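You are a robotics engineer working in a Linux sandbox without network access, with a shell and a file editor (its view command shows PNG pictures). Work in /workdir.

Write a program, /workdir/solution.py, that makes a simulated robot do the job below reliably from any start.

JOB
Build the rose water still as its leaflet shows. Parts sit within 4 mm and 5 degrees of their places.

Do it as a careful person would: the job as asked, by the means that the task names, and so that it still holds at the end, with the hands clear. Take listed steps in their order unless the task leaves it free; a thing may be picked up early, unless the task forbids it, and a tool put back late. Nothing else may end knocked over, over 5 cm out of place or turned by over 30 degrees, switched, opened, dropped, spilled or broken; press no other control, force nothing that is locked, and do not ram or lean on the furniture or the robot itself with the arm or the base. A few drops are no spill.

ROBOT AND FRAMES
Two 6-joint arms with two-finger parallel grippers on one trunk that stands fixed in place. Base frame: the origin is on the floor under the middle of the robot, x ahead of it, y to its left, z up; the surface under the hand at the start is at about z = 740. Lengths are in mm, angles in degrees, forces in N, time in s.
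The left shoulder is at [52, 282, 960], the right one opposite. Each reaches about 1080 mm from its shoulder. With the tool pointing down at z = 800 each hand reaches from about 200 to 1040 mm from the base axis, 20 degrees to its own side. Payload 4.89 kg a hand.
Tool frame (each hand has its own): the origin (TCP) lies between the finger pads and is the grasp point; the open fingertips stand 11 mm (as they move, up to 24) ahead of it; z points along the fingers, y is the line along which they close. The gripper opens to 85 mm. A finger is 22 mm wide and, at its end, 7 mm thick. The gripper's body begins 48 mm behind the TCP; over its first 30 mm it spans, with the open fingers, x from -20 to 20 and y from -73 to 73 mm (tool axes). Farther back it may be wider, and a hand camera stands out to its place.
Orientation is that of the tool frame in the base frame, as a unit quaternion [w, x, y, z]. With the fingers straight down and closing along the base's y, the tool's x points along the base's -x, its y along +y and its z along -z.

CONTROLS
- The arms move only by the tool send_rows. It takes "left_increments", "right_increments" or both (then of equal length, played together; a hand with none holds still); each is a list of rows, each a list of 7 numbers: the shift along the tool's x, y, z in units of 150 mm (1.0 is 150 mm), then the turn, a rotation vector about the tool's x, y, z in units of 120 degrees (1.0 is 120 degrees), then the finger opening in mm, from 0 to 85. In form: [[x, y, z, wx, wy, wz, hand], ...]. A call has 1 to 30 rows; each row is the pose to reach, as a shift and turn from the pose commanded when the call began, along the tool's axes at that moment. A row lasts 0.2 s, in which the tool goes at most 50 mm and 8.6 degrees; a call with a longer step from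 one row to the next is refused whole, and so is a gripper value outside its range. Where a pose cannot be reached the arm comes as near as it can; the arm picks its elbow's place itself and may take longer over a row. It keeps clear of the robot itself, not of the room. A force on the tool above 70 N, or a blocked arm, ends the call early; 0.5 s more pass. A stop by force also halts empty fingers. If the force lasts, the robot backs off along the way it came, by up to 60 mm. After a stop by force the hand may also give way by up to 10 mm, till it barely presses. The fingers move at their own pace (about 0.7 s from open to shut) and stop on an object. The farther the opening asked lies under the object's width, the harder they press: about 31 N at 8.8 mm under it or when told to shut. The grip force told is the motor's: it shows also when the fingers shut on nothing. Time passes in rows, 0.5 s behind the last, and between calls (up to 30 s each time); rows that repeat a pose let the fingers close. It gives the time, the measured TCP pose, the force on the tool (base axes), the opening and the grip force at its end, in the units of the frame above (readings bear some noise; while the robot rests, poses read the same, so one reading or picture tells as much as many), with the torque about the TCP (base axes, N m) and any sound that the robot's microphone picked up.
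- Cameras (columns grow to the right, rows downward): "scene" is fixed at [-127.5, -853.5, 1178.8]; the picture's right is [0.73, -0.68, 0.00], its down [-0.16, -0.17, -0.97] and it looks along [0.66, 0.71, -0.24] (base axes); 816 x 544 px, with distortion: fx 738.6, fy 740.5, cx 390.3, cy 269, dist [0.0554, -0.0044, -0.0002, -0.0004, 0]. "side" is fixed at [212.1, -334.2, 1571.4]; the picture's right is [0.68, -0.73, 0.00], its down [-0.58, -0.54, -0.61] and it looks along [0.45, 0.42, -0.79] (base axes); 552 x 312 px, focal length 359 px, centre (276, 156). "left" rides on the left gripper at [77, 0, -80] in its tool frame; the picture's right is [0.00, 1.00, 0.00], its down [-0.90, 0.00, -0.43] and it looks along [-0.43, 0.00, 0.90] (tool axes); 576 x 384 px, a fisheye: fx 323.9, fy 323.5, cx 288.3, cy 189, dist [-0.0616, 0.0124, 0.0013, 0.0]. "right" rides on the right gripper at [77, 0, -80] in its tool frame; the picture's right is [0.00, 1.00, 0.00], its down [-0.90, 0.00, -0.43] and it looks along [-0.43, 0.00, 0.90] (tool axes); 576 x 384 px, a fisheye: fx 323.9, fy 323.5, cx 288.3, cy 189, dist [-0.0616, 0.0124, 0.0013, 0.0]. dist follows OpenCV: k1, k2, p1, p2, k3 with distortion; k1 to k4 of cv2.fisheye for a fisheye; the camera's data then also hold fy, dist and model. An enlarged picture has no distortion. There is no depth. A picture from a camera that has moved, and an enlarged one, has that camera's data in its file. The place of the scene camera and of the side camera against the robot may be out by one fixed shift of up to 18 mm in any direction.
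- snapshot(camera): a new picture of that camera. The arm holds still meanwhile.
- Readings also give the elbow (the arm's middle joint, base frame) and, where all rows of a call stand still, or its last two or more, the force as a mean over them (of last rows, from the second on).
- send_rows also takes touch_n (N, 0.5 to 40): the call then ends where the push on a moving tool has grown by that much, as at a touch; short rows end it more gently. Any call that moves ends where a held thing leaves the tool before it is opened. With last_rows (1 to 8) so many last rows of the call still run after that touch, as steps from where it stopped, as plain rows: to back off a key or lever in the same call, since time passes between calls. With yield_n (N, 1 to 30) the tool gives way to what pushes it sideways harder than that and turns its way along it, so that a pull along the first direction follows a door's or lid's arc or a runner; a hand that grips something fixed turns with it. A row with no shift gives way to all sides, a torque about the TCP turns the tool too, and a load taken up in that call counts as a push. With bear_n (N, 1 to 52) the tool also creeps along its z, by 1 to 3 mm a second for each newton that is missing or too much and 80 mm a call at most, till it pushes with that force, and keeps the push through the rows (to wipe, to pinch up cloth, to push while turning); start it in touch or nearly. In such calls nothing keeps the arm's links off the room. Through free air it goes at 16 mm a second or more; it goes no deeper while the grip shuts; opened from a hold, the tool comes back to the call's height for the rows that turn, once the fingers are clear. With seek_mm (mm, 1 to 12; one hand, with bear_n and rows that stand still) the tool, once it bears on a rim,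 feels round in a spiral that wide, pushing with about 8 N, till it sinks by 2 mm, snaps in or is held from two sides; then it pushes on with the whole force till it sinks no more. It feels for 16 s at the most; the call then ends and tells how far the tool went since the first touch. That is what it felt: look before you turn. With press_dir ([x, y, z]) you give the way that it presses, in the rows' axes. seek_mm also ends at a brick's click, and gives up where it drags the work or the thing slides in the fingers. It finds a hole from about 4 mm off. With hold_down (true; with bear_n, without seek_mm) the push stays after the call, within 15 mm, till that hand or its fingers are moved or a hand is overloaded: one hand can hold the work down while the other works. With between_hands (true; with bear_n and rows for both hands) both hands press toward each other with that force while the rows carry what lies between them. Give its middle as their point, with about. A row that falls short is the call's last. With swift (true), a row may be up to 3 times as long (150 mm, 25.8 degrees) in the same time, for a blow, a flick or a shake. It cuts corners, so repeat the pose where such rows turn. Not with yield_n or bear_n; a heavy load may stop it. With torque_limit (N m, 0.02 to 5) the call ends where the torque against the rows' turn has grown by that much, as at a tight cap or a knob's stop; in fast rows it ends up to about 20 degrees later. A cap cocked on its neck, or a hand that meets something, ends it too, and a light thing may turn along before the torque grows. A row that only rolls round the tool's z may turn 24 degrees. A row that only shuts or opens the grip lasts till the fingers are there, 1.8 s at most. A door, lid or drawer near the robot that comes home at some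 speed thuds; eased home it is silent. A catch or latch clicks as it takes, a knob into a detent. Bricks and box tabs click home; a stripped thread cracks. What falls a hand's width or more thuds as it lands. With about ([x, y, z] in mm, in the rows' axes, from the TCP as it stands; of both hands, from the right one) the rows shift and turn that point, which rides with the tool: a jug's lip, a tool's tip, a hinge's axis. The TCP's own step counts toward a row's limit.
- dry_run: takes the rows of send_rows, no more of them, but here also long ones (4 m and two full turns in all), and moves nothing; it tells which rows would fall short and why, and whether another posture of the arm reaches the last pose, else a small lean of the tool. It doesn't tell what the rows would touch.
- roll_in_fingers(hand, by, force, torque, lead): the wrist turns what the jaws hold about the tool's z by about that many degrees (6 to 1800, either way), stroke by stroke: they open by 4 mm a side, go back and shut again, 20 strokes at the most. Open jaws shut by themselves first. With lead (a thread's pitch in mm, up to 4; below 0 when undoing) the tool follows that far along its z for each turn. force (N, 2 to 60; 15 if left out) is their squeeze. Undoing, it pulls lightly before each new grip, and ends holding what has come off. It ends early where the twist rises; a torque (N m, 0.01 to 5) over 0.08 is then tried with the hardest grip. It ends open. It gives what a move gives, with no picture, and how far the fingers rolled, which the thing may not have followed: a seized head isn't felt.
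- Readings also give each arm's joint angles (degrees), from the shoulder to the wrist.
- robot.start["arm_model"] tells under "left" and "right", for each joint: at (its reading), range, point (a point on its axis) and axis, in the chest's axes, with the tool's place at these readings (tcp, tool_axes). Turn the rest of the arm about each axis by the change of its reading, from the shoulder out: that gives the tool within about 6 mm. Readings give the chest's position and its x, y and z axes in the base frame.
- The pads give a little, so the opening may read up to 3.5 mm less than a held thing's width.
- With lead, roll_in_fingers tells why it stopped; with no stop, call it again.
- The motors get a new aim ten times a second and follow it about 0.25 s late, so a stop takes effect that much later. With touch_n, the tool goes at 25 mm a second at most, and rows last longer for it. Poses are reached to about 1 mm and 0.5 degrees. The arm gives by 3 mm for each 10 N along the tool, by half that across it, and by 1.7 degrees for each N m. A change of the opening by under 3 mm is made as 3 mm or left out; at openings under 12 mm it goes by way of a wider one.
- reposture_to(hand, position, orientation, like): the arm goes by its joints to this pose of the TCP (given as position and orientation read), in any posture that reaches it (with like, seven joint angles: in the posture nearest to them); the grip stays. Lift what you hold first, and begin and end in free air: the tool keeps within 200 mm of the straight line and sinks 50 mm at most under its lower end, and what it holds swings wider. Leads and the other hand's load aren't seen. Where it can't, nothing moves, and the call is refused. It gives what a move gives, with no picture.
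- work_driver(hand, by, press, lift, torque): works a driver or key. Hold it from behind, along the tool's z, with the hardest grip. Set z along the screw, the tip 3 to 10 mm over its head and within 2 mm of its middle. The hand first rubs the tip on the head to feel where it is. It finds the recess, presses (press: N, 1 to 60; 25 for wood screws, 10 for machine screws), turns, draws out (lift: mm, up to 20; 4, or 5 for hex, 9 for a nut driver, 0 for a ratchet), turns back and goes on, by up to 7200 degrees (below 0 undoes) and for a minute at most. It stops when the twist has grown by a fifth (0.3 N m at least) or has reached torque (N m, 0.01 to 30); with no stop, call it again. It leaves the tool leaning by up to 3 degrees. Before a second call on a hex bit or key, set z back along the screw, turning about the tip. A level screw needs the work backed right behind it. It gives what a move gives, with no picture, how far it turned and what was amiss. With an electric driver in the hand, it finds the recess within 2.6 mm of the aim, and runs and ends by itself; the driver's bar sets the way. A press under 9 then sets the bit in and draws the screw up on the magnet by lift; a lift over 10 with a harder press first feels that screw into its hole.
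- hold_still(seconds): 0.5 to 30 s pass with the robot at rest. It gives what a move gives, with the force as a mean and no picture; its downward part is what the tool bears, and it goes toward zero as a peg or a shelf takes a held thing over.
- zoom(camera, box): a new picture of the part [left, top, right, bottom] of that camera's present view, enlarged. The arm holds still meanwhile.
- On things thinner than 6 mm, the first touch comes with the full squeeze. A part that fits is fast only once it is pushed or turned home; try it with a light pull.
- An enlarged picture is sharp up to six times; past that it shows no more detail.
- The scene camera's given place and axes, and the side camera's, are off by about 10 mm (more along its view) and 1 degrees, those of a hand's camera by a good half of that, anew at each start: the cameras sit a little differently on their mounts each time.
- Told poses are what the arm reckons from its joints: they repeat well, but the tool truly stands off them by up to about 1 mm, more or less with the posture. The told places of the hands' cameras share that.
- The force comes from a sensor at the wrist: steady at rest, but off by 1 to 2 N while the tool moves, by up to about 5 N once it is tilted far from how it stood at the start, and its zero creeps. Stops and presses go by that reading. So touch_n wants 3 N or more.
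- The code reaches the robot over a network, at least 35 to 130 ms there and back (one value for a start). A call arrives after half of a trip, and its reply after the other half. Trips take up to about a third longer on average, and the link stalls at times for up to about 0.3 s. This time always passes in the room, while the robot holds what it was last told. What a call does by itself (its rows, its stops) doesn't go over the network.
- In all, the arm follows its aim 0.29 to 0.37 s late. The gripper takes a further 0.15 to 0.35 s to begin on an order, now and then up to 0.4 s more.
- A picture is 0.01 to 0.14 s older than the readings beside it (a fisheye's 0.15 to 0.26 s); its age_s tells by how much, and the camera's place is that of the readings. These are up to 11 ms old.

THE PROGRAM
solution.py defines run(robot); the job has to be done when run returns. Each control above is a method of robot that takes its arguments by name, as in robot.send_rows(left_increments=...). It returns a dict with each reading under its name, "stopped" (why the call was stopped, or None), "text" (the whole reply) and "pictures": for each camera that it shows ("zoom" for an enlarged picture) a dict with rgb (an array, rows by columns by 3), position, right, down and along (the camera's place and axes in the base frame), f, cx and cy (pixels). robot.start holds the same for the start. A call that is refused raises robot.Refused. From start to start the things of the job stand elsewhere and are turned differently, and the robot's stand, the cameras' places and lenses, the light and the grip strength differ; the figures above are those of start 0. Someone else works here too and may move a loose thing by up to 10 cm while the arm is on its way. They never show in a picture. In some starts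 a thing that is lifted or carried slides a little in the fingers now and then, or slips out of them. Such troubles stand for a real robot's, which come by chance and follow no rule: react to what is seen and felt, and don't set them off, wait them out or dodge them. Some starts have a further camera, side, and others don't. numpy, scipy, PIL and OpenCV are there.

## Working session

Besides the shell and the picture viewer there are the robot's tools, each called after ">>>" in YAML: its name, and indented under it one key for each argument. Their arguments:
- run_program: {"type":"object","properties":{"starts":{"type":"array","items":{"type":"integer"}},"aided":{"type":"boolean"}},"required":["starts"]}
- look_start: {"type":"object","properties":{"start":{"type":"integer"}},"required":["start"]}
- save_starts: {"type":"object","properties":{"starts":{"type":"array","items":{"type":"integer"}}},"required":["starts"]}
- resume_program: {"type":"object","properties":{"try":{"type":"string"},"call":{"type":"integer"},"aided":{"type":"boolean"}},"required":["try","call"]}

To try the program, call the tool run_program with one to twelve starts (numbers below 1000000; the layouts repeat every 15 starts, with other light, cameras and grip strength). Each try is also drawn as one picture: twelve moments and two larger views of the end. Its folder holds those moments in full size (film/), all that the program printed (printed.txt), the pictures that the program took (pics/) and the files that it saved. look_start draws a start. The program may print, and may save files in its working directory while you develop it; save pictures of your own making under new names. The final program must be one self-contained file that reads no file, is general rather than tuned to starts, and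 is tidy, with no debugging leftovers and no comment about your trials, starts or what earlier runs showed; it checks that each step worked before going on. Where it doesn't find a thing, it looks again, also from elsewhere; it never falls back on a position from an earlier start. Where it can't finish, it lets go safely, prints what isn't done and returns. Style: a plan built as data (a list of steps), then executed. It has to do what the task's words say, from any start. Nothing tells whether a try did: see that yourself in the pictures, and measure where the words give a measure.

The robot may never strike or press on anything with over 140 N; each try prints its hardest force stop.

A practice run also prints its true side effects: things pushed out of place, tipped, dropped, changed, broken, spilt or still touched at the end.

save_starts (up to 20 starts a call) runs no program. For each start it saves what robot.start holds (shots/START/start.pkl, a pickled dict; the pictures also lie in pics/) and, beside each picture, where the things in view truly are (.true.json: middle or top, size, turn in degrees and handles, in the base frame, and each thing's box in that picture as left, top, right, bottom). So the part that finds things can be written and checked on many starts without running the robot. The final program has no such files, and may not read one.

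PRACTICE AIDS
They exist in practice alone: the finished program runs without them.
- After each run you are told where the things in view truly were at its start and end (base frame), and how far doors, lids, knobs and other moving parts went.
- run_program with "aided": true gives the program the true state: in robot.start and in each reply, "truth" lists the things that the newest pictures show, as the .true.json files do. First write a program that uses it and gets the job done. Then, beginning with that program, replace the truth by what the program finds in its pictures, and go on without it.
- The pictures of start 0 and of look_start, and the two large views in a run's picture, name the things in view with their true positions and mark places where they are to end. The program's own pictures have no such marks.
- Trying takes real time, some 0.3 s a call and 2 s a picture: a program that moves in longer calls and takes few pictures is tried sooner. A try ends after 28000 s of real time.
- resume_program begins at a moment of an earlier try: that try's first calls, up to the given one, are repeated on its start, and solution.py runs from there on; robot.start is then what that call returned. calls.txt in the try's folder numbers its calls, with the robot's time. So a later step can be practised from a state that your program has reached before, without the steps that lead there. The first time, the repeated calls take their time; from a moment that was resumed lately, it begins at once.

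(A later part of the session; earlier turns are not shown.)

```bash
cd /workdir; cat src/h_plan.py
```

```text
# ---------------------------------------------------------------------------------------------------- planning

HOVERS = np.array([100.0, 75.0, 50.0])
BEST_ROOM = 25.0
# How much wider than a part the fingers open, and how far above the table they may let go of it.
FINGER_GAP, DROP = 11.0, 6.0
# The degrees that a plan should keep from the joints' limits, so that it still works when a part slides a little.
PLAY = 7.0
RELAY_COST = 3.0
# The frames in which the swan neck can be passed from hand to hand.
MEETINGS = np.array([pose((x, 0, TABLE + 280)) @ spin(yaw) @ pose(rotation=turn([roll, 0, 0]))
                     for x in (580, 680) for yaw in (90, -90) for roll in range(0, 360, 15)])

Load = namedtuple("Load", "name frame origin")
Option = namedtuple("Option", "cost arm grip turn")
Handover = namedtuple("Handover", "arm grip frame")
Move = namedtuple("Move", "cost pick handovers stopover")


def downward(x, y, z, yaw=0, lean=0):
    """A tool pose with the fingers down, leaning away from the camera's side."""
    return pose((x, y, z), turn(yaw * UP) @ turn([0, 180 - lean, 0]))


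def backed(tool, distance):
    return tool @ pose(np.multiply.outer(distance, -UP))


def aside(arm, tool):
    """The way out of a handover: back along the fingers, then to the arm's own side."""
    back = backed(tool, HOVERS[-1])
    return [back, shifted(back, (0, 120 * arm.linkage.side, 0))]


class Space:
    """Measures how much room an arm has among the things on the table and in front of the wall behind the leaflet."""

    def __init__(self, scene, without=None):
        self.table, self.placed, self.doubt = scene.table, scene.placed(without), scene.doubt
        self.wall = scene.frames["leaflet"][0, 3] + 95 if "leaflet" in scene.frames else np.inf
        points = [carry(frame, shape.points) for shape, frame in self.placed]
        self.tree = cKDTree(np.vstack(points + [scene.clutter, -UP]))

    def room_of(self, centres, radii):
        """The least gap between a set of balls and what stands about, for each of a stack of such sets."""
        radii = np.broadcast_to(radii, centres.shape[:-1])
        gaps = np.minimum(centres[..., 2] - self.table, self.wall - centres[..., 0]) - radii
        for size in (radii < 10), (radii >= 10):
            low = size & (centres[..., 2] - radii < self.tree.maxes[2] + BEST_ROOM)
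            if low.any():
                far = self.tree.query(centres[low], distance_upper_bound=radii[low].max() + BEST_ROOM)[0]
                gaps[low] = np.minimum(gaps[low], far - radii[low])
        return np.minimum(gaps.min(axis=-1), BEST_ROOM)

    def hand_room(self, tools, opening):
        balls = hand_balls(round(opening))
        return self.room_of(carry(tools, balls[:, :3]), balls[:, 3])

    def arm_room(self, arm, tools):
        elbow, outer, knuckle, centre = np.swapaxes(arm.linkage.solve(tools)[2], 0, 1)
        forearm = [outer + share * (elbow - outer) for share in np.linspace(0, 0.8, 7)]
        wrist = [(outer + knuckle) / 2, knuckle, (knuckle + centre) / 2]
        return self.room_of(np.stack(forearm + wrist, axis=1), LINK_RADIUS)

    def load_room(self, name, frames):
        points = SHAPES[name].points
        return self.room_of(carry(frames, points[::len(points) // 400 + 1]), 0.0)

    def room(self, arm, tools):
        """The room that an arm has at each of some poses, with the hand as it is now and with what it holds."""
        room = np.minimum(self.hand_room(tools, arm.opening), self.arm_room(arm, tools))
        return np.minimum(room, self.load_room(arm.load.name, tools @ arm.load.frame)) if arm.load else room

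    def lift(self, name, frame):
        """How far a part has to rise from a frame to be clear of what it stands in."""
        heights = np.arange(10.0, 130.0, 4.0)
        clear = self.load_room(name, shifted(frame, heights[:, None] * UP)) > 14
        return heights[np.argmax(clear)] if clear.any() else heights[-1]

    def unseen(self, point, tools):
        """From which of the poses the hand's camera cannot see a point."""
        eyes, hidden = carry(tools, [CAMERA])[:, 0], np.zeros(len(tools), bool)
        for shape, frame in self.placed:
            hidden |= shape.hides(carry(inverse(frame), eyes), carry(inverse(frame), [point])[0])
        return hidden

    def strain(self, arm, path, grip):
        """What it costs an arm to make each of some short moves. The path holds a stack of poses for each stage."""
        stages, count = np.shape(path)[:2]
        angles, play, _ = arm.linkage.solve(np.concatenate(path))
        angles, play = angles.reshape(stages, count, -1), play.reshape(stages, count).min(axis=0)
        across, tilt = -arm.linkage.side * path[0][:, 1, 3], angle_between(path[0][:, :3, 2], -UP)
        able = (play > 0.5) & (np.ptp(angles, axis=0).max(axis=1) < 70) & (across < 330) & (tilt < 96)
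        costs = (2 * ramp(play, 22, 0) ** 2 + 8 * ramp(play, PLAY, 0) + 1.5 * ramp(across, -100, 330) ** 2 +
                 (tilt / 45) ** 2 + np.abs(angles[0, :, 5]) / 400 + self.doubt * np.random.random(count))
        if able.any():
            tools, opening = np.concatenate(np.array(path)[:, able]), grip.width + FINGER_GAP
            hand, links = (room.reshape(stages, -1).min(axis=0)
                           for room in (self.hand_room(tools, opening), self.arm_room(arm, tools)))
            costs[able] += 3 * ramp(hand, 16, 0) ** 2 + 3 * ramp(links, BEST_ROOM, 0)
            able[able] = np.minimum(hand, links) > 1.5
        return np.where(able, costs, np.inf)

    def options(self, name, frame, holds):
        """For each arm and grip, the best way to hold a part in a frame, among its turns that look the same."""
        rise, found = (self.lift(name, frame) + 5) * UP, []
        for arm, grip in holds:
            tools = frame @ SYMMETRY[name] @ grip.tool
            path = [tools, backed(tools, HOVERS[-1] / 2), backed(tools, HOVERS[-1]), shifted(tools, rise)]
            costs = grip.cost + self.strain(arm, path, grip)
            if np.isfinite(costs).any():
                costs += self.unseen(carry(tools[0], [15 * UP])[0], path[2])
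                costs += 2 * ramp(angle_between(tools[0, :3, :3] @ CAMERA, UP), 65, 110)
            found.append(Option(costs.min(), arm, grip, SYMMETRY[name][np.argmin(costs)]))
        return found

    def meeting_costs(self, arm, grip):
        """What it costs to hold a part with a grip in each of the meetings, with the arm all on its own side."""
        tools, balls = MEETINGS @ grip.tool, np.array([(0, 0, 0, 14), *WRIST_BALLS])
        hand = arm.linkage.side * carry(tools, balls[:, :3])[..., 1] - balls[:, 3]
        links = arm.linkage.side * arm.linkage.solve(tools)[2][..., 1] - LINK_RADIUS
        own, costs = np.hstack([hand, links]).min(axis=1) > 8, np.full(len(tools), np.inf)
        if own.any():
            costs[own] = self.strain(arm, [tools[own], *aside(arm, tools[own])], grip) / 2
        return costs

    def route(self, arm, goal):
        """Closely spaced poses that take the hand to a goal with room to spare, or None."""
        ends, ways = np.array([arm.aim, goal]), [[]]
        inward = unit((arm.linkage.root - ends[:, :3, 3]) * [1, 1, 0])
        for height in np.arange(ends[:, 2, 3].max(), self.table + 420, 35):
            rise = (height - ends[:, 2, 3])[:, None] * UP
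            for pull in (0, 70, 160, 280):
                first, last = shifted(ends, np.minimum(rise, 70))
                over = list(shifted(ends, rise + pull * inward))
                ways += [over, [first, *over, last]]
        for yaw in (0, 90, -90):
            first, last = shifted(ends, 60 * (UP + inward))
            ways.append([first, downward(560, 250 * arm.linkage.side, self.table + 340, yaw), last])
        ways = [np.array([arm.aim, *way, goal]) for way in ways]
        ways.sort(key=lambda stops: np.linalg.norm(np.diff(stops[:, :3, 3], axis=0), axis=1).sum())
        end_room = self.room(arm, ends)
        for wanted, stops, long_way in itertools.product((20, 8), ways, (False, True)):
            tools = np.concatenate([sweep(stops[i], stops[i + 1], long_way=long_way and i == len(stops) // 2 - 1)
                                    for i in range(len(stops) - 1)])
            if arm.linkage.follows(np.concatenate([ends[:1], tools])):
                from_ends = np.linalg.norm(tools[:, None, :3, 3] - ends[:, :3, 3], axis=2)
                needed = np.minimum((end_room - 1 + 0.2 * from_ends).min(axis=1), wanted)
                if all(np.all(self.room(arm, tools[some]) >= needed[some]) for some in (np.s_[2::5], np.s_[:])):
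                    return tools
        return None


def resting_places(scene, name):
    """Frames in which a part can be put down: in the midst of the kit, where there is most room."""
    kit = np.array([frame[:2, 3] for thing, frame in {**scene.frames, **scene.laid_out}.items() if thing != "leaflet"])
    spots = np.stack(np.meshgrid(*np.linspace(kit.min(axis=0), kit.max(axis=0), 30).T), axis=-1).reshape(-1, 2)
    gaps = np.minimum(cKDTree(Space(scene, name).tree.data[:, :2]).query(spots)[0], 140)
    spots = spots[np.argsort(0.1 * np.abs(spots - (600, 0)).sum(axis=1) - gaps)]
    spots = spots[[0, np.argmax(np.linalg.norm(spots - spots[0], axis=1) > 150)]]
    rests = ([] if name in STANDS else [LAID_OUT[name]]) + FALLEN[name][:1]
    return [pose([*spot, scene.table]) @ spin(yaw) @ pose(-carry(rest.frame, [SHAPES[name].middle])[0] * [1, 1, 0]) @
            rest.frame for rest in rests for spot in spots for yaw in rest.yaws[::3]]


def cheapest(choices):
    return min(choices, key=lambda choice: choice.cost)


def direct_move(picks, places):
    return cheapest(Move(pick.cost + place.cost, pick, [], None) for pick, place in zip(picks, places))


def move_by_handover(space, picks, places):
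    """The best move in which the hands may pass the part to and fro."""
    meeting = np.array([space.meeting_costs(pick.arm, pick.grip) for pick in picks])
    left = np.array([pick.arm.hand == "left" for pick in picks])
    to_go, handovers = np.array([place.cost for place in places]), [[] for _ in picks]
    for givers in left, ~left, left:
        offers = np.where(givers[:, None], np.inf, meeting + to_go[:, None])
        totals = meeting + offers.min(axis=0) + RELAY_COST
        for giver in np.flatnonzero(givers & (totals.min(axis=1) < to_go)):
            where = np.argmin(totals[giver])
            taker = np.argmin(offers[:, where])
            to_go[giver] = totals[giver, where]
            handovers[giver] = [Handover(picks[taker].arm, picks[taker].grip, MEETINGS[where]), *handovers[taker]]
    return cheapest(Move(pick.cost + rest, pick, ways, None) for pick, rest, ways in zip(picks, to_go, handovers))


def move_by_stopover(space, name, frame, picks, places):
    """The best move in which the part is put down in a frame and taken anew."""
    picks, places = ([option for option in options if np.isfinite(option.cost)] for options in (picks, places))
    puts = space.options(name, shifted(frame, DROP * UP), [(pick.arm, pick.grip) for pick in picks])
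    takes = space.options(name, frame, [(place.arm, place.grip) for place in places])
    first, second = direct_move(picks, puts), direct_move(takes, places)
    return Move(first.cost + second.cost + RELAY_COST, first.pick, [], frame)


def plan_move(scene, arms, name, goal):
    """The best way to take a part to its goal: directly, from hand to hand, or by way of a stopover on the table."""
    space, holds = Space(scene, name), list(itertools.product(arms, GRIPS[name]))
    picks, places = space.options(name, scene.frames[name], holds), space.options(name, goal, holds)
    direct = direct_move(picks, places)
    if direct.cost <= cheapest(picks).cost + cheapest(places).cost + RELAY_COST + 1:
        return direct
    if name == "neck":
        return move_by_handover(space, picks, places)
    return cheapest([direct, *(move_by_stopover(space, name, frame, picks, places)
                               for frame in resting_places(scene, name))])
```

```bash
cd /workdir; sed -n 1,260p src/i_job.py
```

```text
# ---------------------------------------------------------------------------------------------------- moving

class Setback(Exception):
    """Something did not go as planned."""


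class BadHold(Setback):
    """The held part has to be put down and taken anew."""


def expect(condition, complaint, kind=Setback):
    if not condition:
        raise kind(complaint)


class Mover:
    """Moves the hands through free air. One works while the other waits at the side."""

    def __init__(self, robot):
        self.robot, self.scene = robot, Scene()
        self.arms = [Arm(robot, hand) for hand in ("left", "right")]

    def move(self, arm, goal):
        if not alike(arm.aim, goal, 1.5, 0.8):
            tools = Space(self.scene).route(arm, goal)
            expect(tools is not None, f"no free way for the {arm.hand} hand", BadHold)
            arrived = arm.follow(tools, Arm.STEADY if arm.load else Arm.FAST)
            self.check_hold(arm)
            expect(arrived, f"the {arm.hand} hand was stopped on its way")

    def park(self, arm):
        self.move(arm, downward(450, 650 * arm.linkage.side, 1100))

    def travel(self, arm, goal):
        for other in self.arms:
            if other is not arm:
                self.park(other)
        self.move(arm, goal)

    def hover(self, arm, tool):
        """The pose, back along the fingers, from which the hand comes to a tool pose."""
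        tools = backed(tool, HOVERS)
        fine = (arm.linkage.solve(tools)[1] > 5) & (Space(self.scene).arm_room(arm, tools) > 2)
        return tools[np.argmax(fine) if fine.any() else -1]

    def check_hold(self, arm):
        if arm.load and arm.width < arm.opening + 2:
            name = arm.load.name
            self.scene.last_seen[name], arm.load = arm.tool @ arm.load.frame, None
            raise Setback(f"the {name} slipped out of the fingers")


# ---------------------------------------------------------------------------------------------------- looking

SURVEY_HEIGHT = 1090.0
# Where the left hand looks over the table from (x, y, yaw, lean); the right hand mirrors it.
STATIONS = [(480, 420, 0, 0), (760, 440, 10, 0), (700, 150, 90, 0), (560, 250, -10, 25), (720, 330, -90, 0),
            (780, 110, -10, 0), (470, 100, 0, -5)]
MORE_STATIONS = [(420, 260, 20, -15), (600, 500, 60, 0), (880, 420, 10, 15), (880, 200, -10, 15), (620, 20, 45, 0),
                 (600, 300, -50, 0)]
# How a hand may be turned to look at a spot, and the line of sight that passes its fingers.
LOOKOUTS = np.array([downward(0, 0, 0, yaw, lean) for lean in (0, 15, -15, 30, 45)
                     for yaw in (0, 30, -30, 60, -60, 90, -90)])
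SIGHT = unit([-0.25, 0, 0.97])
PAD_BOX = [168, 144, 408, 384]
# How well the edges in a close view have to support a thing that is expected there, the best of the ways in which
# it may rest, and a mere guess.
EXPECTED, CONVINCING, SURE = 0.28, 0.37, 0.48


class Watcher(Mover):
    """Finds things with the hand cameras."""

    def __init__(self, robot):
        super().__init__(robot)
        self.cameras = {arm: Camera(robot.start["pictures"][arm.hand], arm) for arm in self.arms}

    def zoom(self, arm, box):
        return View(self.robot.zoom(camera=arm.hand, box=box)["pictures"]["zoom"], arm)

    def close_view(self, arm, things):
        """An enlarged picture that holds the (shape, frame) things."""
        arm.rest()
        self.check_hold(arm)
        camera = self.cameras[arm].at(arm.tool)
        at = camera.project(np.vstack([carry(frame, shape.points[::7]) for shape, frame in things]))
        at = np.clip(at, 0, camera.size)
        size = np.clip(np.ptp(at, axis=0).max() + 50, 96, camera.size.min())
        corner = np.clip((at.min(axis=0) + at.max(axis=0) - size) / 2, 0, camera.size - size)
        return self.zoom(arm, [int(edge) for edge in (*corner, *(corner + size))])

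    def visits(self, arm, tools):
        """Stops at each of some poses that the hand gets to."""
        for tool in tools:
            with contextlib.suppress(Setback):
                self.travel(arm, tool)
                yield tool

    def wide_views(self, arm, tools):
        return [Wide(self.robot.snapshot(camera=arm.hand)["pictures"][arm.hand], arm, arm.load)
                for _ in self.visits(arm, tools)]

    def tour(self, arm, stations):
        side = arm.linkage.side
        tools = np.array([downward(x, y * side, SURVEY_HEIGHT, yaw * side, lean) for x, y, yaw, lean in stations])
        return self.wide_views(arm, tools[(arm.linkage.solve(tools)[1] > 3) & (Space(self.scene).room(arm, tools) > 20)])

    def nearer_first(self, point):
        return sorted(self.arms, key=lambda arm: -arm.linkage.side * point[1])

    def lookouts(self, name, point, distance, count):
        """An arm and some poses from which its camera sees a point of a thing from different sides."""
        tools = shifted(LOOKOUTS, point - carry(LOOKOUTS, [CAMERA + distance * SIGHT])[:, 0])
        tools, space = tools[~Space(self.scene, name).unseen(point, tools)], Space(self.scene)
        for arm in self.nearer_first(point) if len(tools) else []:
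            fine = tools[(arm.linkage.solve(tools)[1] > PLAY) & (space.room(arm, tools) > 20)]
            if len(fine) >= count:
                return arm, fine[scattered(carry(fine, [CAMERA])[:, 0], count)]
        return None, []

    def survey(self):
        """Finds the kit, and with it how the cameras sit on the hands."""
        scene, wide, pads = self.scene, [], []
        for arm in self.arms:
            arm.glide(shifted(arm.aim, max(SURVEY_HEIGHT - arm.aim[2, 3], 0) * UP))
        for arm in self.arms:
            wide += self.tour(arm, STATIONS)
            for opening in (50, 20):
                arm.set_opening(opening)
                pads.append(self.zoom(arm, PAD_BOX))
            arm.set_opening(85)
            calibrate_on_pads(arm, [view for view in wide + pads if view.arm is arm])
        for names, least in (["base"], 0.12), (LAID_OUT, 0.3):
            scene.search(wide, names, least)
            scene.calibrate(self.arms, wide)
        scene.search(wide, LAID_OUT, 0.24)
        scene.search(wide, ["leaflet"], 0.1)
        for part in STANDS:
            scene.add_stand(wide, part)
        scene.map_clutter(wide)
        for name in ["base", *GRIPS]:
            with contextlib.suppress(Setback):
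                if name not in scene.frames:
                    self.locate(name, wide)
        scene.laid_out = dict(scene.frames)

    def inspect(self, name, guesses):
        """Takes close looks from two sides at a spot where a thing may be, and gives the best fit of some guesses."""
        shape, others, first = SHAPES[name], self.scene.placed(name), guesses[0]
        top = [*bulk(name, first), carry(first, shape.points)[:, 2].max()]
        arm, tools = self.lookouts(name, top, 150 + 1.6 * shape.radius, 2)
        views = [self.close_view(arm, [(shape, guess) for guess in guesses]) for _ in self.visits(arm, tools)]
        if not views:
            return Fit(first, 0.0, 0)
        fits = [best_fit(shape, guess, views, others, [loose_spread(name, guess, size, size, 1) for size in (3, 8)])
                for guess in guesses]
        fits.sort(key=lambda found: -found.support)
        if name != "base":
            fits = [climb(shape, found, views, others) for found in fits[:3]]
        return max(fits, key=lambda found: found.support)

    def search_rounds(self, name, views):
        """Ever more views in which to look for a thing, each time with the area to search."""
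        last = self.scene.last_seen.get(name, np.eye(4))[:3, 3]
        if views:
            yield views, AREA
        elif name in self.scene.last_seen:
            views = self.wide_views(*self.lookouts(name, [*last[:2], self.scene.table + 30], 340, 5))
            if views:
                yield views, (last[:2] - 200, last[:2] + 200)
        for stations, arm in itertools.product((MORE_STATIONS, STATIONS), self.nearer_first(last)):
            views = [*views[-14:], *self.tour(arm, stations)]
            yield views, AREA

    def likely_spots(self, name, views):
        """Ever more spots where a thing may be, each with the views that show it and some guesses of its frame."""
        scene = self.scene
        for views, area in self.search_rounds(name, views):
            finds = scene.finds(Evidence(views, scene.placed(name), scene.table, area), [name])
            frames = [find.frame for find in finds if find.quality > 0.06]
            for _ in range(3):
                if frames:
                    spot = bulk(name, frames[0])
                    yield views, [frames[0], *scene.frames_at(name, spot)]
                    frames = [frame for frame in frames if np.linalg.norm(bulk(name, frame) - spot) > 20]

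    def locate(self, name, views=(), hints=()):
        """Looks closely at the frames hinted at, and then at each likely spot, till a thing is found."""
        for views, guesses in itertools.chain([((), [hint]) for hint in hints], self.likely_spots(name, views)):
            found = self.inspect(name, guesses)
            if found.support > (EXPECTED if name == "base" else CONVINCING if views else SURE):
                self.scene.put(name, found.frame)
                if name in STANDS:
                    self.scene.add_stand(views, name)
                self.scene.clear_clutter()
                return
        raise Setback(f"the {name} is nowhere to be seen")

    def sight(self, name, view, spreads, load=(), riders=()):
        """Notes exactly where a thing stands, if the view shows it. Its height is known better than a view tells."""
        frame, others = self.scene.frames[name], [*self.scene.placed(name), *load]
        found = best_fit(SHAPES[name], frame, [view], others, spreads, riders=riders)
        if found.support > EXPECTED:
            self.scene.put(name, shifted(found.frame, (frame - found.frame)[2, 3] * UP))
        return found.support > EXPECTED

    def sight_part(self, arm, name, shift):
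        """Takes a close look at a loose part."""
        frame = self.scene.frames[name]
        spreads = [loose_spread(name, frame, size, size, 1) for size in (1.5, shift)]
        if not self.sight(name, self.close_view(arm, [(SHAPES[name], frame)]), spreads):
            self.scene.forget(name)
            raise Setback(f"the {name} is not where it was seen")

    def sight_load(self, arm, *beside):
        """Notes how the held part sits in the fingers, from a view that also holds the things beside. Gives the view
        and whether it showed the part."""
        view = self.close_view(arm, [*held(arm.load, arm.tool), *beside])
        pads = backed(view.tool, PAD_DEPTH - fingertip(arm.width))
        spreads = (0.8, 0.3, 0.8, 0.4, 1, 0.4), (2, 0.4, 2.5, 1.5, 4, 1), (4, 0.5, 5, 3, 12, 2), (7, 0.5, 9, 0.5, 3, 0.5)
        found = best_fit(*held(arm.load, view.tool)[0], [view], self.scene.placed(), spreads, pads)
        if found.support > EXPECTED:
            arm.load = arm.load._replace(frame=inverse(view.tool) @ found.frame)
        return view, found.support > EXPECTED

    def sight_seats(self, arm, step, view):
        """Notes exactly where the still and the step's seats are."""
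        scene, load = self.scene, held(arm.load, view.tool)
        if not self.sight("base", view, [(1, 1, 1, 0, 0, 0.4), (5, 5, 1, 0, 0, 3)], load, scene.riders()):
            scene.last_seen["base"] = scene.frames["base"]
            self.locate("base")
            raise Setback("the still was not where it had been seen")
        for seat in {joint.seat for joint in step.joints} - {"base"}:
            self.sight(seat, view, [(0.7, 0.7, 1, 0, 0, 0)], load)

    def sight_fitted(self, arm, name):
        """Looks whether a part is in its place, and tells how far above it."""
        shape, frame = SHAPES[name], self.scene.frames[name]
        spreads = (0.7, 0.7, 0.7, 0.5, 0.5, 0), (2, 2, 3, 4, 4, 0)
        found = best_fit(shape, frame, [self.close_view(arm, [(shape, frame)])], self.scene.placed(name), spreads)
        if found.support < CONVINCING or apart(shape, frame, found.frame) > 3.5:
            second = self.inspect(name, [frame, shifted(frame, 8 * UP)])
            found = second if second.count else found
        if found.support < EXPECTED:
            self.scene.forget(name)
            raise Setback(f"the {name} is not in its place")
        return (carry(found.frame, [shape.middle]) - carry(frame, [shape.middle]))[0, 2]

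    def vantage(self, arm, step, hover):
        """The pose near the hover from which the camera sees most of the step's seats."""
        scene = self.scene
        offsets = np.array(list(itertools.product((0, -25, 25, -50, 50), (0, -25, 25, -50, 50), (0, 20))), float)
        tools = shifted(hover, offsets)
        fine = (arm.linkage.solve(tools)[1] > 5) & (Space(scene).room(arm, tools) > 10)
        fine[0] = True
        counts = np.ones((len(tools), len(step.joints)))
        for i, (j, joint) in itertools.product(np.flatnonzero(fine), enumerate(step.joints)):
            frame = scene.frames[joint.seat]
```

```bash
cd /workdir; sed -n 261,520p src/i_job.py
```

```text
            points = self.cameras[arm].at(tools[i]).outline(SHAPES[joint.seat], frame, scene.placed(joint.seat))[0]
            counts[i, j] += np.sum(np.linalg.norm(points - carry(frame, [joint.seat_point]), axis=1) < 55)
        scores = (counts / counts.max(axis=0)).min(axis=1) - np.linalg.norm(offsets, axis=1) / 200
        return tools[np.argmax(np.where(fine, scores, -np.inf))]


# ---------------------------------------------------------------------------------------------------- the job

TRIES = 9
# The push at which a part is taken to bear, the most that the grip passes on, and the push that sends a part home.
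TOUCH_FORCE, GRIP_FORCE, HOME_FORCE = 8.0, 16.0, 47.0


class Builder(Watcher):
    """Takes the parts up and fits them."""

    def grasp(self, arm, name, grip):
        arm.set_opening(grip.width - 10)
        expect(-4 < arm.width - grip.width < 2.5, f"the fingers did not close on the {name} as they should")

    def pick(self, name, option):
        arm, scene, hold = option.arm, self.scene, option.turn @ option.grip.tool
        planned = scene.frames[name] @ hold
        arm.set_opening(option.grip.width + FINGER_GAP)
        self.travel(arm, self.hover(arm, planned))
        self.sight_part(arm, name, 6)
        expect(alike(planned, scene.frames[name] @ hold, 8, 8), f"the {name} has moved")
        above = self.hover(arm, scene.frames[name] @ hold)
        try:
            expect(arm.glide(above) and arm.feel(scene.frames[name] @ hold), f"the hand met something by the {name}")
            self.sight_part(arm, name, 4)
            if not alike(arm.aim, scene.frames[name] @ hold, 1.2, 1.5):
                expect(arm.feel(scene.frames[name] @ hold), f"the hand met something by the {name}")
            self.grasp(arm, name, option.grip)
        except Setback:
            arm.set_opening(option.grip.width + FINGER_GAP)
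            arm.glide(above, Arm.SLOW)
            if name in scene.frames:
                scene.forget(name)
            raise
        arm.load = Load(name, inverse(hold), scene.frames.pop(name))
        lifted = arm.glide(shifted(arm.aim, Space(scene).lift(name, arm.load.origin) * UP), Arm.SLOW)
        self.check_hold(arm)
        expect(lifted, f"the {name} does not come free")

    def hand_over(self, giver, handover):
        """Passes the held part to the other hand."""
        name, taker = giver.load.name, handover.arm
        self.travel(giver, handover.frame @ inverse(giver.load.frame))
        self.sight_load(giver)
        tool = giver.tool @ giver.load.frame @ handover.grip.tool
        taker.set_opening(handover.grip.width + 2 * FINGER_GAP)
        self.move(taker, aside(taker, tool)[1])
        leaver = taker
        try:
            expect(taker.glide(aside(taker, tool)[0]) and taker.feel(tool), f"the hand met something by the {name}")
            self.grasp(taker, name, handover.grip)
            leaver, giver.load, taker.load = giver, None, giver.load._replace(frame=inverse(handover.grip.tool))
        finally:
            leaver.set_opening(handover.grip.width + 2 * FINGER_GAP)
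            for way_out in aside(leaver, leaver.aim):
                leaver.glide(way_out, Arm.SLOW)

    def orient(self, arm, frames):
        """Of some frames for the held part, and of its turns that look the same, those that suit the arm best."""
        name, grip, space = arm.load.name, Grip(inverse(arm.load.frame), arm.width, 0), Space(self.scene)
        ways = [(space.options(name, frame, [(arm, grip)])[0], frame) for frame in frames]
        option, frame = min(ways, key=lambda way: way[0].cost)
        expect(np.isfinite(option.cost), f"the {name} cannot be put there as it is held", BadHold)
        return frame, option.turn

    def lower(self, arm, frame, slack):
        """Lowers the held part into a frame till it bears, and tells how far above the frame it stopped."""
        tool = frame @ inverse(arm.load.frame)
        arm.feel(shifted(tool, -slack * UP), 2.0, TOUCH_FORCE, shifted(tool, (arm.aim - tool)[2, 3] * UP))
        arm.let_off()
        self.check_hold(arm)
        return arm.tool[2, 3] - tool[2, 3]

    def release(self, arm, frame):
        self.scene.put(arm.load.name, frame)
        arm.load = None
        arm.set_opening(arm.width + FINGER_GAP)
        arm.glide(self.hover(arm, arm.aim), Arm.SLOW)

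    def put_down(self, arm, frames):
        """Puts the held part down in the handiest of some frames."""
        frame = np.matmul(*self.orient(arm, shifted(np.array(frames), DROP * UP)))
        above = shifted(frame, (Space(self.scene).lift(arm.load.name, frame) + 8) * UP)
        self.travel(arm, above @ inverse(arm.load.frame))
        self.sight_load(arm)
        self.move(arm, above @ inverse(arm.load.frame))
        self.lower(arm, frame, DROP + 10)
        self.release(arm, shifted(frame, -DROP * UP))

    def put_away(self, arm):
        """Puts the held part down on the table, or else back where it came from."""
        try:
            self.put_down(arm, resting_places(self.scene, arm.load.name))
        except BadHold:
            self.put_down(arm, [arm.load.origin])

    def insert(self, arm, step):
        """Fits the held part to the still and lets go. Tells how far short of its place it stands."""
        scene, name = self.scene, step.part
        goal, about = self.orient(arm, [scene.goal(step)])
        lift = Space(scene).lift(name, goal @ about) * UP

        def hover():
            return shifted(scene.goal(step) @ about, lift) @ inverse(arm.load.frame)

        for _ in range(3):
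            before = hover()
            self.travel(arm, self.vantage(arm, step, before))
            view, shown = self.sight_load(arm, (SHAPES[name], scene.goal(step)))
            expect(shown, f"the {name} sits askew in the fingers", BadHold)
            self.sight_seats(arm, step, view)
            if alike(before, hover(), 4, 4):
                break
        self.move(arm, hover())
        short = self.lower(arm, scene.goal(step) @ about, 6)
        home = arm.tool[2, 3] - short
        if abs(short - step.depth - 0.5) < 2:
            arm.seek(TOUCH_FORCE, 4)
            short = arm.tool[2, 3] - home
        if not -5 < short < step.depth - 1.5:
            arm.glide(hover(), Arm.SLOW)
            raise Setback(f"the {name} did not meet its seat as it should")
        if short > 1.5:
            arm.press(home, GRIP_FORCE)
            self.check_hold(arm)
        short = arm.tool[2, 3] - home
        self.release(arm, scene.goal(step) @ about)
        scene.fitted.append(name)
        return short

    def push_home(self, arm, name, short):
        """Presses with the fingertips on the top of a part that stands short of its place; tells how short it stays."""
        start, axes = arm.aim, arm.aim[:3, :3]
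        arm.set_opening(GRIPS[name][0].width - 11)
        top = carry(self.scene.frames[name], [SHAPES[name].points[:, 2].max() * UP])[0]
        corner = (-6 * np.clip(axes[2, 0] / 0.1, -1, 1), 0, fingertip(arm.opening) - 5)
        tool = pose(top + 5 * UP - axes @ corner, axes)
        above = shifted(tool, (short + 8) * UP)
        if arm.feel(above):
            arm.feel(shifted(tool, -4 * UP), 2.0, TOUCH_FORCE)
            arm.press(tool[2, 3] - 4, HOME_FORCE)
            short = arm.tool[2, 3] - tool[2, 3]
            arm.glide(above, Arm.SLOW)
        arm.glide(start, Arm.SLOW)
        return short

    def secure(self, arm, name, short):
        """Sees to it that a part that was let go so far short of its place ends in its place."""
        above = arm.aim
        for _ in range(3):
            felt_home = False
            if short > 1.5:
                self.travel(arm, above)
                felt_home = abs(self.push_home(arm, name, short)) < 2
            short = self.sight_fitted(arm, name)
            if short < 3 or felt_home:
                return
        self.scene.forget(name)
        raise Setback(f"the {name} does not go home")

    def take(self, step):
        """Takes the step's part up. Gives the arm that can fit it, or None where it was only brought to a stopover."""
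        move = plan_move(self.scene, self.arms, step.part, self.scene.goal(step))
        if not np.isfinite(move.cost):
            self.scene.forget(step.part)
            raise Setback(f"the {step.part} cannot be reached")
        arm = move.pick.arm
        self.pick(step.part, move.pick)
        for handover in move.handovers:
            self.hand_over(arm, handover)
            arm = handover.arm
        if move.stopover is None:
            return arm
        self.put_down(arm, [move.stopover])
        return None

    def recover(self, step):
        """Finds the step's part again, which may also have fallen into its place."""
        scene, name, goal = self.scene, step.part, self.scene.goal(step)
        hints = [scene.last_seen[name]] if name in scene.last_seen else []
        if hints and 1 < apart(SHAPES[name], hints[0], goal) < 80:
            hints.append(goal)
        self.locate(name, hints=hints)
        if any(alike(goal @ about, scene.frames[name], 2.5, 9) for about in SYMMETRY[name]):
            scene.put(name, goal)
            scene.fitted.append(name)

    def advance(self, step):
        """Does what is next to do for a step: finds its part, or takes and fits it."""
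        if "base" not in self.scene.frames:
            self.locate("base")
        arm = next((arm for arm in self.arms if arm.load), None)
        if not arm and step.part not in self.scene.frames:
            self.recover(step)
        if step.part not in self.scene.fitted:
            arm = arm or self.take(step)
        try:
            if arm:
                self.secure(arm, step.part, self.insert(arm, step))
        except Setback as setback:
            if arm.load and (isinstance(setback, BadHold) or self.scene.doubt):
                self.put_away(arm)
            raise

    def build(self, plan):
        self.survey()
        for step in plan:
            for attempt in range(TRIES):
                self.scene.doubt = max(attempt - 2, 0) / 2
                try:
                    self.advance(step)
                except (Setback, self.robot.Refused) as setback:
                    print(f"Setback: {setback}.")
                if step.part in self.scene.fitted:
                    break
            expect(step.part in self.scene.fitted, f"the {step.part} could not be fitted")

    def withdraw(self):
        """Puts down what the hands still hold and takes them out of the way."""
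        for arm in self.arms:
            try:
                if arm.load:
                    self.put_away(arm)
                self.park(arm)
            except (Setback, self.robot.Refused) as trouble:
                print(f"While withdrawing: {trouble}.")


def run(robot):
    builder = Builder(robot)
    try:
        builder.build(PLAN)
    except (Setback, robot.Refused) as trouble:
        print(f"Cannot go on: {trouble}.")
    builder.withdraw()
    left = [step.part for step in PLAN if step.part not in builder.scene.fitted]
    print(f"Not fitted: {', '.join(left)}." if left else "The still is built.")
```

```bash
cd /workdir; cat dev/t23.py; echo ------; cat dev/t11.py; echo -----; cat dev/hooks.py; echo -----; cat dev/h_cfg.py dev/h_drop.py; cat dev/build.sh; cat dev/sumr.sh; cat dev/ed.py
```

```text
exec(open('dev/t11.py').read())
def case(seed,name=None,k=None):
    rng=np.random.default_rng(seed); s=int(rng.integers(15)); sc=layout(s); arms=sim_arms(s); sc.laid_out=dict(sc.frames)
    for a in arms: a.aim=downward(450,650*a.linkage.side,1100)
    for st in PLAN:
        if st.part==name: break
        sc.frames[st.part]=sc.goal(st); sc.fitted.append(st.part)
    if name not in sc.frames: return None
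    src=sc.frames.pop(name); goal=sc.goal(st); sh=SHAPES[name]
    rest=([LAID_OUT[name]]*(name not in STANDS)+FALLEN[name])[k]
    for _ in range(50):
        p=src[:2,3]+rng.uniform(0,.7)*(goal-src)[:2,3]+rng.normal(size=2)*55
        f=pose([*p,740])@spin(rng.uniform(0,360))@pose(-carry(rest.frame,[sh.middle])[0]*[1,1,0])@rest.frame
        P=carry(inverse(sc.frames['base'])@f,sh.points)
        if np.all(np.abs(P[:,:2].mean(0))<PLATE.half[:2]-15): f=shifted(f,14*UP)
        sp=Space(sc); pts=carry(f,sh.points)
        if sp.tree.query(pts[pts[:,2]>pts[:,2].min()+3])[0].min()>2.5 and pts[:,0].max()<sp.wall and all(overlap((sh,f),o)<0.02 for o in sc.placed()): break
    sc.frames[name]=f
    return s,sc,arms,st
if 't23' in sys.argv[0]:
  N=int(sys.argv[1])
  for name in sys.argv[2:]:
    name,*ks=name.split(':')
    for k in (map(int,ks) if ks else range((name not in STANDS)+len(FALLEN[name]))):
        bad=[]; n=0; t0=time.time(); costs=[]; relay=0
        for seed in range(N):
            c=case(seed,name,k)
            if c is None: continue
            s,sc,arms,st=c; f=sc.frames[name]; n+=1
            out=' | '.join(simulate(sc,arms,st)); relay+='RELAY' in out or '(' in out
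            if 'NONE' in out or '!' in out or out.endswith('RELAY'): bad.append('%d@%d,%d%s'%(seed,*f[:2,3],'' if 'NONE' in out else '!'))
        print(name,k,'tilt %.0f'%angle_between(f[:3,2],UP),'bad %d/%d'%(len(bad),n),'relay',relay,'%.1fs'%((time.time()-t0)/n),' '.join(bad[:8]),flush=True)
------
exec(open('dev/common.py').read()); exec(open('dev/layouts.py').read())
def simulate(sc,arms,st):
    n=st.part; goal=sc.goal(st); out=[]
    for k in range(3):
        m=plan_move(sc,arms,n,goal); tg=goal if m.stopover is None else shifted(m.stopover,DROP*UP)
        if not np.isfinite(m.cost): out.append(n[:4]+' NONE'); break
        a,g=m.pick.arm,m.pick.grip; sp=Space(sc,n); pick=sc.frames[n]@m.pick.turn@g.tool
        a.opening=g.width+FINGER_GAP; a.load=None; bad=' r1!'*(Space(sc).route(a,backed(pick,HOVERS[-1])) is None)
        a.aim=shifted(pick,sp.lift(n,sc.frames[n])*UP); a.load=Load(n,inverse(g.tool),None); a.opening=g.width; hands=a.hand[0].upper()
        for h in m.handovers:
            bad+=' rg!'*(sp.route(a,h.frame@g.tool) is None); a.aim=aside(a,h.frame@g.tool)[1]; a.load=None
            bad+=' rp!'*(sp.route(a,downward(450,650*a.linkage.side,1100)) is None); a.aim=downward(450,650*a.linkage.side,1100)
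            hands+='(%.0f,%.0f)'%(angle_between((h.frame@g.tool)[:3,2],-UP),angle_between((h.frame@h.grip.tool)[:3,2],-UP))
            a,g=h.arm,h.grip; a.aim=downward(450,650*a.linkage.side,1100); bad+=' rt!'*(sp.route(a,aside(a,h.frame@g.tool)[1]) is None); a.aim=h.frame@g.tool; a.load=Load(n,inverse(g.tool),None); hands+=a.hand[0].upper()
        put=tg@sp.options(n,tg,[(a,g)])[0].turn@g.tool
        bad+=' r2!'*(sp.route(a,shifted(put,sp.lift(n,tg)*UP)) is None); a.aim=backed(put,HOVERS[-1]); a.load=None
        out.append('%s%.0f %s%.1f %d/%d%s%s'%(n[:4],g.width,hands,m.cost,angle_between(pick[:3,2],-UP),angle_between(put[:3,2],-UP),bad,' RELAY'*(m.stopover is not None)))
        sc.frames[n]=tg if m.stopover is None else m.stopover
        if m.stopover is None: break
    sc.frames[n]=goal; return out
if __name__=='__main__' and 't11' in sys.argv[0]:
  for s in map(int,sys.argv[1:]):
    sc=layout(s); arms=sim_arms(s); out=[]; t0=time.time()
    for a in arms: a.aim=downward(450,650*a.linkage.side,1100)
    for st in PLAN:
        if st.part in sc.frames: out+=simulate(sc,arms,st)
        else: sc.frames[st.part]=sc.goal(st)
    print(s,'%.0fs'%(time.time()-t0),' | '.join(out),flush=True)
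-----


# ======================================================================== development hooks (not in the final file)
import pickle as _pk, time as _tm, traceback as _tb, os as _os, sys as _sys, resource as _rs
_S = dict(job=None, truth={}, n=0, t0=_tm.time(), time=0.0, press=None)
np.set_printoptions(suppress=True, precision=1, linewidth=200)
_LOG = open('log.txt', 'w'); _PKL = open('log.pkl', 'wb')
def _dump(r): _pk.dump(r, _PKL); _PKL.flush()
def _say(*a): print('[%4.0f]' % _S['time'], *a, flush=True, file=_LOG)
def print(*a, _print=print, **k):
    if 'file' not in k: _print('[%4.0f] >>>' % _S['time'], *a, file=_LOG, flush=True)
    _print(*a, **k)
class _Robot:
    def __init__(s, r): s.r = r; s.start = r.start; s.Refused = r.Refused; s.take(r.start); s.calls = 0
    def take(s, d):
        _S['time'] = d.get('time', _S['time'])
        if d.get('truth'): _S['raw'] = {**_S.get('raw', {}), **{t['name']: t for t in d['truth']}}
    def __getattr__(s, k):
        f = getattr(s.r, k)
        def g(**kw):
            d = f(**kw); s.take(d); s.calls += 1
            if d.get('stopped') and ('touch_n' not in kw or 'left the' in d['stopped']): _say('   STOPPED', k, d['stopped'][:90], 'call', s.calls)
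            if d.get('sound') or d.get('sounds'): _say('   SOUND', d.get('sound') or d.get('sounds'))
            return d
        return g
def _true(name): return _S.get('raw', {}).get({v: k for k, v in TRUE_NAMES.items()}.get(name))
def _err(name, frame):
    t = _true(name)
    return 'err %s' % (carry(frame, [SHAPES[name].middle])[0] - t['centre']) if t else ''
def _tilt(f): return angle_between(f[:3, 2], UP)
def _name(shape): return next((k for k, v in SHAPES.items() if v is shape), '?')
def _rgb(view): return cv2.imdecode(view._rec['pic']['jpg'], 1)
def _draw(view, things, others):
    im = _rgb(view)
    for shape, frame in things:
        P, T = view.outline(shape, frame, [p for p in list(things) + list(others) if p[0] is not shape])
        for u in view.project(P): cv2.circle(im, tuple(np.round(u * 16).astype(int)), 14, (0, 255, 0), -1, cv2.LINE_AA, 4)
    return im
def _recs(views): return [dict(v._rec, mount=v.arm.mount) for v in views]
def best_fit(shape, frame, views, others, spreads, pivot=None, riders=(), _orig=best_fit):
    fits = []
    global fit
    f0 = fit
    def spy(*a, **k): fits.append(f0(*a, **k)); return fits[-1]
    fit = spy
    try: found = _orig(shape, frame, views, others, spreads, pivot, riders)
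    finally: fit = f0
    name = _name(shape); _S['n'] += 1; mid = [shape.middle]; who = _sys._getframe(1).f_code.co_name
    if who == 'sight': who = _sys._getframe(2).f_code.co_name
    ch = found.frame @ inverse(frame)
    _say('   fit%03d %-11s %-6s sup %s n%d d%s a%.1f %s tilt %.0f' % (_S['n'], who, name[:6], '/'.join('%.2f%s' % (f.support, '*' * (f is found)) for f in fits), found.count,
         (carry(found.frame, mid) - carry(frame, mid))[0], np.linalg.norm(turn_vector(ch[:3, :3])), _err(name, found.frame), _tilt(found.frame)))
    cv2.imwrite('fit%03d_%s.jpg' % (_S['n'], name), np.hstack([_draw(v, [(shape, found.frame)] + [(s, ch @ f) for s, f in riders], others) for v in views])[..., ::-1])
    if who == 'inspect' and _S.get('dumped') is views: return found
    _S['dumped'] = views
    _dump(dict(n=_S['n'], who=who, name=name, frame=frame, views=_recs(views), others=[(_name(s), f) for s, f in others], spreads=spreads, pivot=pivot,
               riders=[(_name(s), f) for s, f in riders], found=tuple(found), truth=_true(name)))
    return found
def _vinit(self, picture, arm, load=None, _orig=View.__init__):
    _orig(self, picture, arm, load)
    pic = {k: v for k, v in picture.items() if k != 'rgb'}; pic['jpg'] = cv2.imencode('.png', np.asarray(picture['rgb']))[1]
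    self._rec = dict(pic=pic, tool=arm.tool, width=arm.width, hand=arm.hand, load=tuple(load) if load else None)
View.__init__ = _vinit
def _wrap(cls, name, before=None, after=None):
    f = getattr(cls, name)
    def g(self, *a, **k):
        if before: before(self, *a, **k)
        r = f(self, *a, **k)
        if after: after(self, r, *a, **k)
        return r
    setattr(cls, name, g)
def _finds(s, finds, ev, names):
    if len(names) == 1 and names[0] != 'leaflet' and s.frames:
        _S['n'] += 1; _dump(dict(n=_S['n'], who='finds', name=names[0], views=_recs(ev.views), scene=copy.deepcopy(s.__dict__), area=(ev.spots[0, 0], ev.spots[-1, -1] + 1), truth=_true(names[0])))
        _say('   finds%03d' % _S['n'], names[0], len(ev.views), 'views', ' '.join('%.2f@%d,%d/%d' % (f.quality, *carry(f.frame, [SHAPES[f.name].middle])[0, :2], _tilt(f.frame)) for f in finds[:5]), 'truth', *[(_true(names[0]) or {}).get(k) for k in ('centre', 'tilt')])
_wrap(Scene, 'finds', None, _finds)
_wrap(Scene, 'map_clutter', None, lambda s, r, views: _dump(dict(who='survey', views=_recs(views), scene=copy.deepcopy(s.__dict__), truth=_S.get('raw'))))
def _take(j, n, o): _say('PICK', n, o.arm.hand, 'cost %.1f' % o.cost, 'tilt %.0f' % angle_between((j.scene.frames[n] @ o.turn @ o.grip.tool)[:3, 2], -UP), 'call', j.robot.calls, 'real %.0f' % (_tm.time() - _S['t0']))
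_wrap(Builder, 'pick', _take, lambda j, r, n, o: _say('   held width %.1f force' % o.arm.width, o.arm.force))
_wrap(Builder, 'hand_over', lambda j, g, h: _say('HANDOVER call', j.robot.calls), lambda j, r, g, h: _say('   handed width %.1f' % h.arm.width, h.arm.force))
_wrap(Builder, 'put_down', lambda j, a, f: _say('PUT DOWN call', j.robot.calls))
_wrap(Builder, 'lower', None, lambda j, r, arm, *a: _say('   lower: %.1f above, force' % r, arm.force, 'call', j.robot.calls))
_wrap(Builder, 'push_home', None, lambda j, r, arm, n, short: _say('   PUSHED', n, '%.1f -> %.1f' % (short, r)))
def _play(a, r, tools, rest, **k):
    _S['played'] = a.reading['text']
    if _S['press'] is not None: _S['press'].append('%.1f:%.0f(%.0f)' % (a.tool[2, 3] - _S['floor'], a.force[2], np.hypot(*a.force[:2])))
_wrap(Arm, 'play', None, _play)
_wrap(Arm, 'press', lambda a, h, f: _S.update(press=[], floor=h), lambda a, r, *x: (_say('   press', *_S['press'][::2]), _S.update(press=None)))
_wrap(Arm, 'seek', lambda a, *x: _S.update(before=a.tool), lambda a, r, *x: _say('   SEEK', (a.tool - _S['before'])[:3, 3], a.force, _S['played'][:260].replace('\n', ' ')))
def _send(a, r, tools):
    if not r and not a.reading['stopped']:
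        e = inverse(tools[-1]) @ a.tool
        _say('   SHORT', a.hand, 'rows', len(tools), e[:3, 3], turn_vector(e[:3, :3]), 'at', a.tool[:3, 3], 'joints', a.reading[a.hand + '_joint angles'], 'model', a.linkage.solve(tools[-1:])[0][0], 'call', a.robot.calls, '|', _S['played'][-300:].replace('\n', ' '))
_wrap(Arm, 'send', None, _send)
_wrap(Watcher, 'locate', lambda j, n, *a, **k: _say('LOCATE', n, 'call', j.robot.calls), lambda j, r, n, *a, **k: _say('   LOCATED', n, _err(n, j.scene.frames[n]), 'tilt %.0f' % _tilt(j.scene.frames[n]), 'z %.0f' % (carry(j.scene.frames[n], SHAPES[n].points)[:, 2].min() - j.scene.table), 'true tilt', (_true(n) or {}).get('tilt')))
_wrap(Watcher, 'survey', None, lambda j, r: _say('surveyed: table %.1f missing' % j.scene.table, [n for n in LAID_OUT if n not in j.scene.frames], 'clutter', len(j.scene.clutter), _os.getcwd()))
def run(robot, _orig=run):
    try: _orig(_Robot(robot))
    except Exception: print(_tb.format_exc()[-700:])
    _say('end real %.0f cpu %.0f mem %.0f' % (_tm.time() - _S['t0'], _tm.process_time(), _rs.getrusage(_rs.RUSAGE_SELF).ru_maxrss / 1024))
-----
MISS_STARTS = [0, 1, 2]
DROP_SHARE = {None: 0.45}
DROP_SPAN = 0.05, 0.6
DROP_TILT = 0.5
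_START = int(_os.getcwd().split('start')[-1].split('_')[0])
_RNG = np.random.default_rng(_START + int(_os.getcwd().split('/')[-1][:3]) * 1000)
_MISSED = set() if _START in MISS_STARTS else set(GRIPS)
_TO_DROP = set() if _START in MISS_STARTS else {n for n in GRIPS if _RNG.random() < DROP_SHARE.get(n, DROP_SHARE[None])}
def _lower(self, arm, frame, slack, _orig=Builder.lower):
    name = arm.load.name
    if slack == 6 and name not in _MISSED:
        _MISSED.add(name); a = _RNG.random() * 2 * np.pi; off = 3.6 * np.array([np.cos(a), np.sin(a), 0])
        _say('   FORCED MISS', off); frame = shifted(frame, off)
    return _orig(self, arm, frame, slack)
Builder.lower = _lower
def _follow(arm, tools, pace, _orig=Arm.follow):
    if arm.load and pace == Arm.STEADY and arm.load.name in _TO_DROP and len(tools) > 6:
        _TO_DROP.discard(arm.load.name); k = max(int(len(tools) * _RNG.uniform(*DROP_SPAN)), 1)
        _orig(arm, tools[:k], pace)
        if _RNG.random() < DROP_TILT:
            for _ in range(20):
                goal = arm.aim @ pose(rotation=turn([_RNG.normal() * 25, _RNG.normal() * 25, 0]))
                way = sweep(arm.aim, goal)
                if arm.linkage.follows(way) and Space(_S['scene']).room(arm, way).min() > 8:
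                    _orig(arm, way, pace); break
        f = arm.tool @ arm.load.frame
        _say('FORCED DROP', arm.load.name, f[:3, 3], 'tilt %.0f' % _tilt(f))
        arm.opening = min(arm.width + 5, 85); arm.play(np.array([arm.aim, shifted(arm.aim, _RNG.normal(size=3) * [6, 6, 0])]), 4)
        return False
    return _orig(arm, tools, pace)
Arm.follow = _follow
_wrap(Builder, 'build', lambda j, p: _S.update(scene=j.scene))
#!/bin/bash
# usage: build.sh [final | extra hook files...]
cd /workdir
cat src/*.py > solution.py
if [ "$1" != final ]; then (echo; cat dev/truth.py dev/hooks.py "$@") >> solution.py; fi
python3 -c "import ast;ast.parse(open('solution.py').read())" && wc -l solution.py
#!/bin/bash
# usage: sumr.sh run pattern width
cd /workdir; for d in $(ls -d runs/$1_start* | sort -t t -k3 -n); do echo "== ${d#*start}"; grep -E "${2:->>>|STOPPED|SOUND|SHORT|Trace}" $d/log.txt | cut -c1-${3:-150} | uniq -f2 | head -${4:-14}; done
def sub(path, old, new):
    s=open(path).read(); assert s.count(old)==1,(path,old,s.count(old)); open(path,'w').write(s.replace(old,new))
def span(path, start, end, new):
    s=open(path).read(); assert s.count(start)==1,(path,start,s.count(start)); a=s.index(start); b=s.index(end,a) if end else len(s); open(path,'w').write(s[:a]+new+s[b:])
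```

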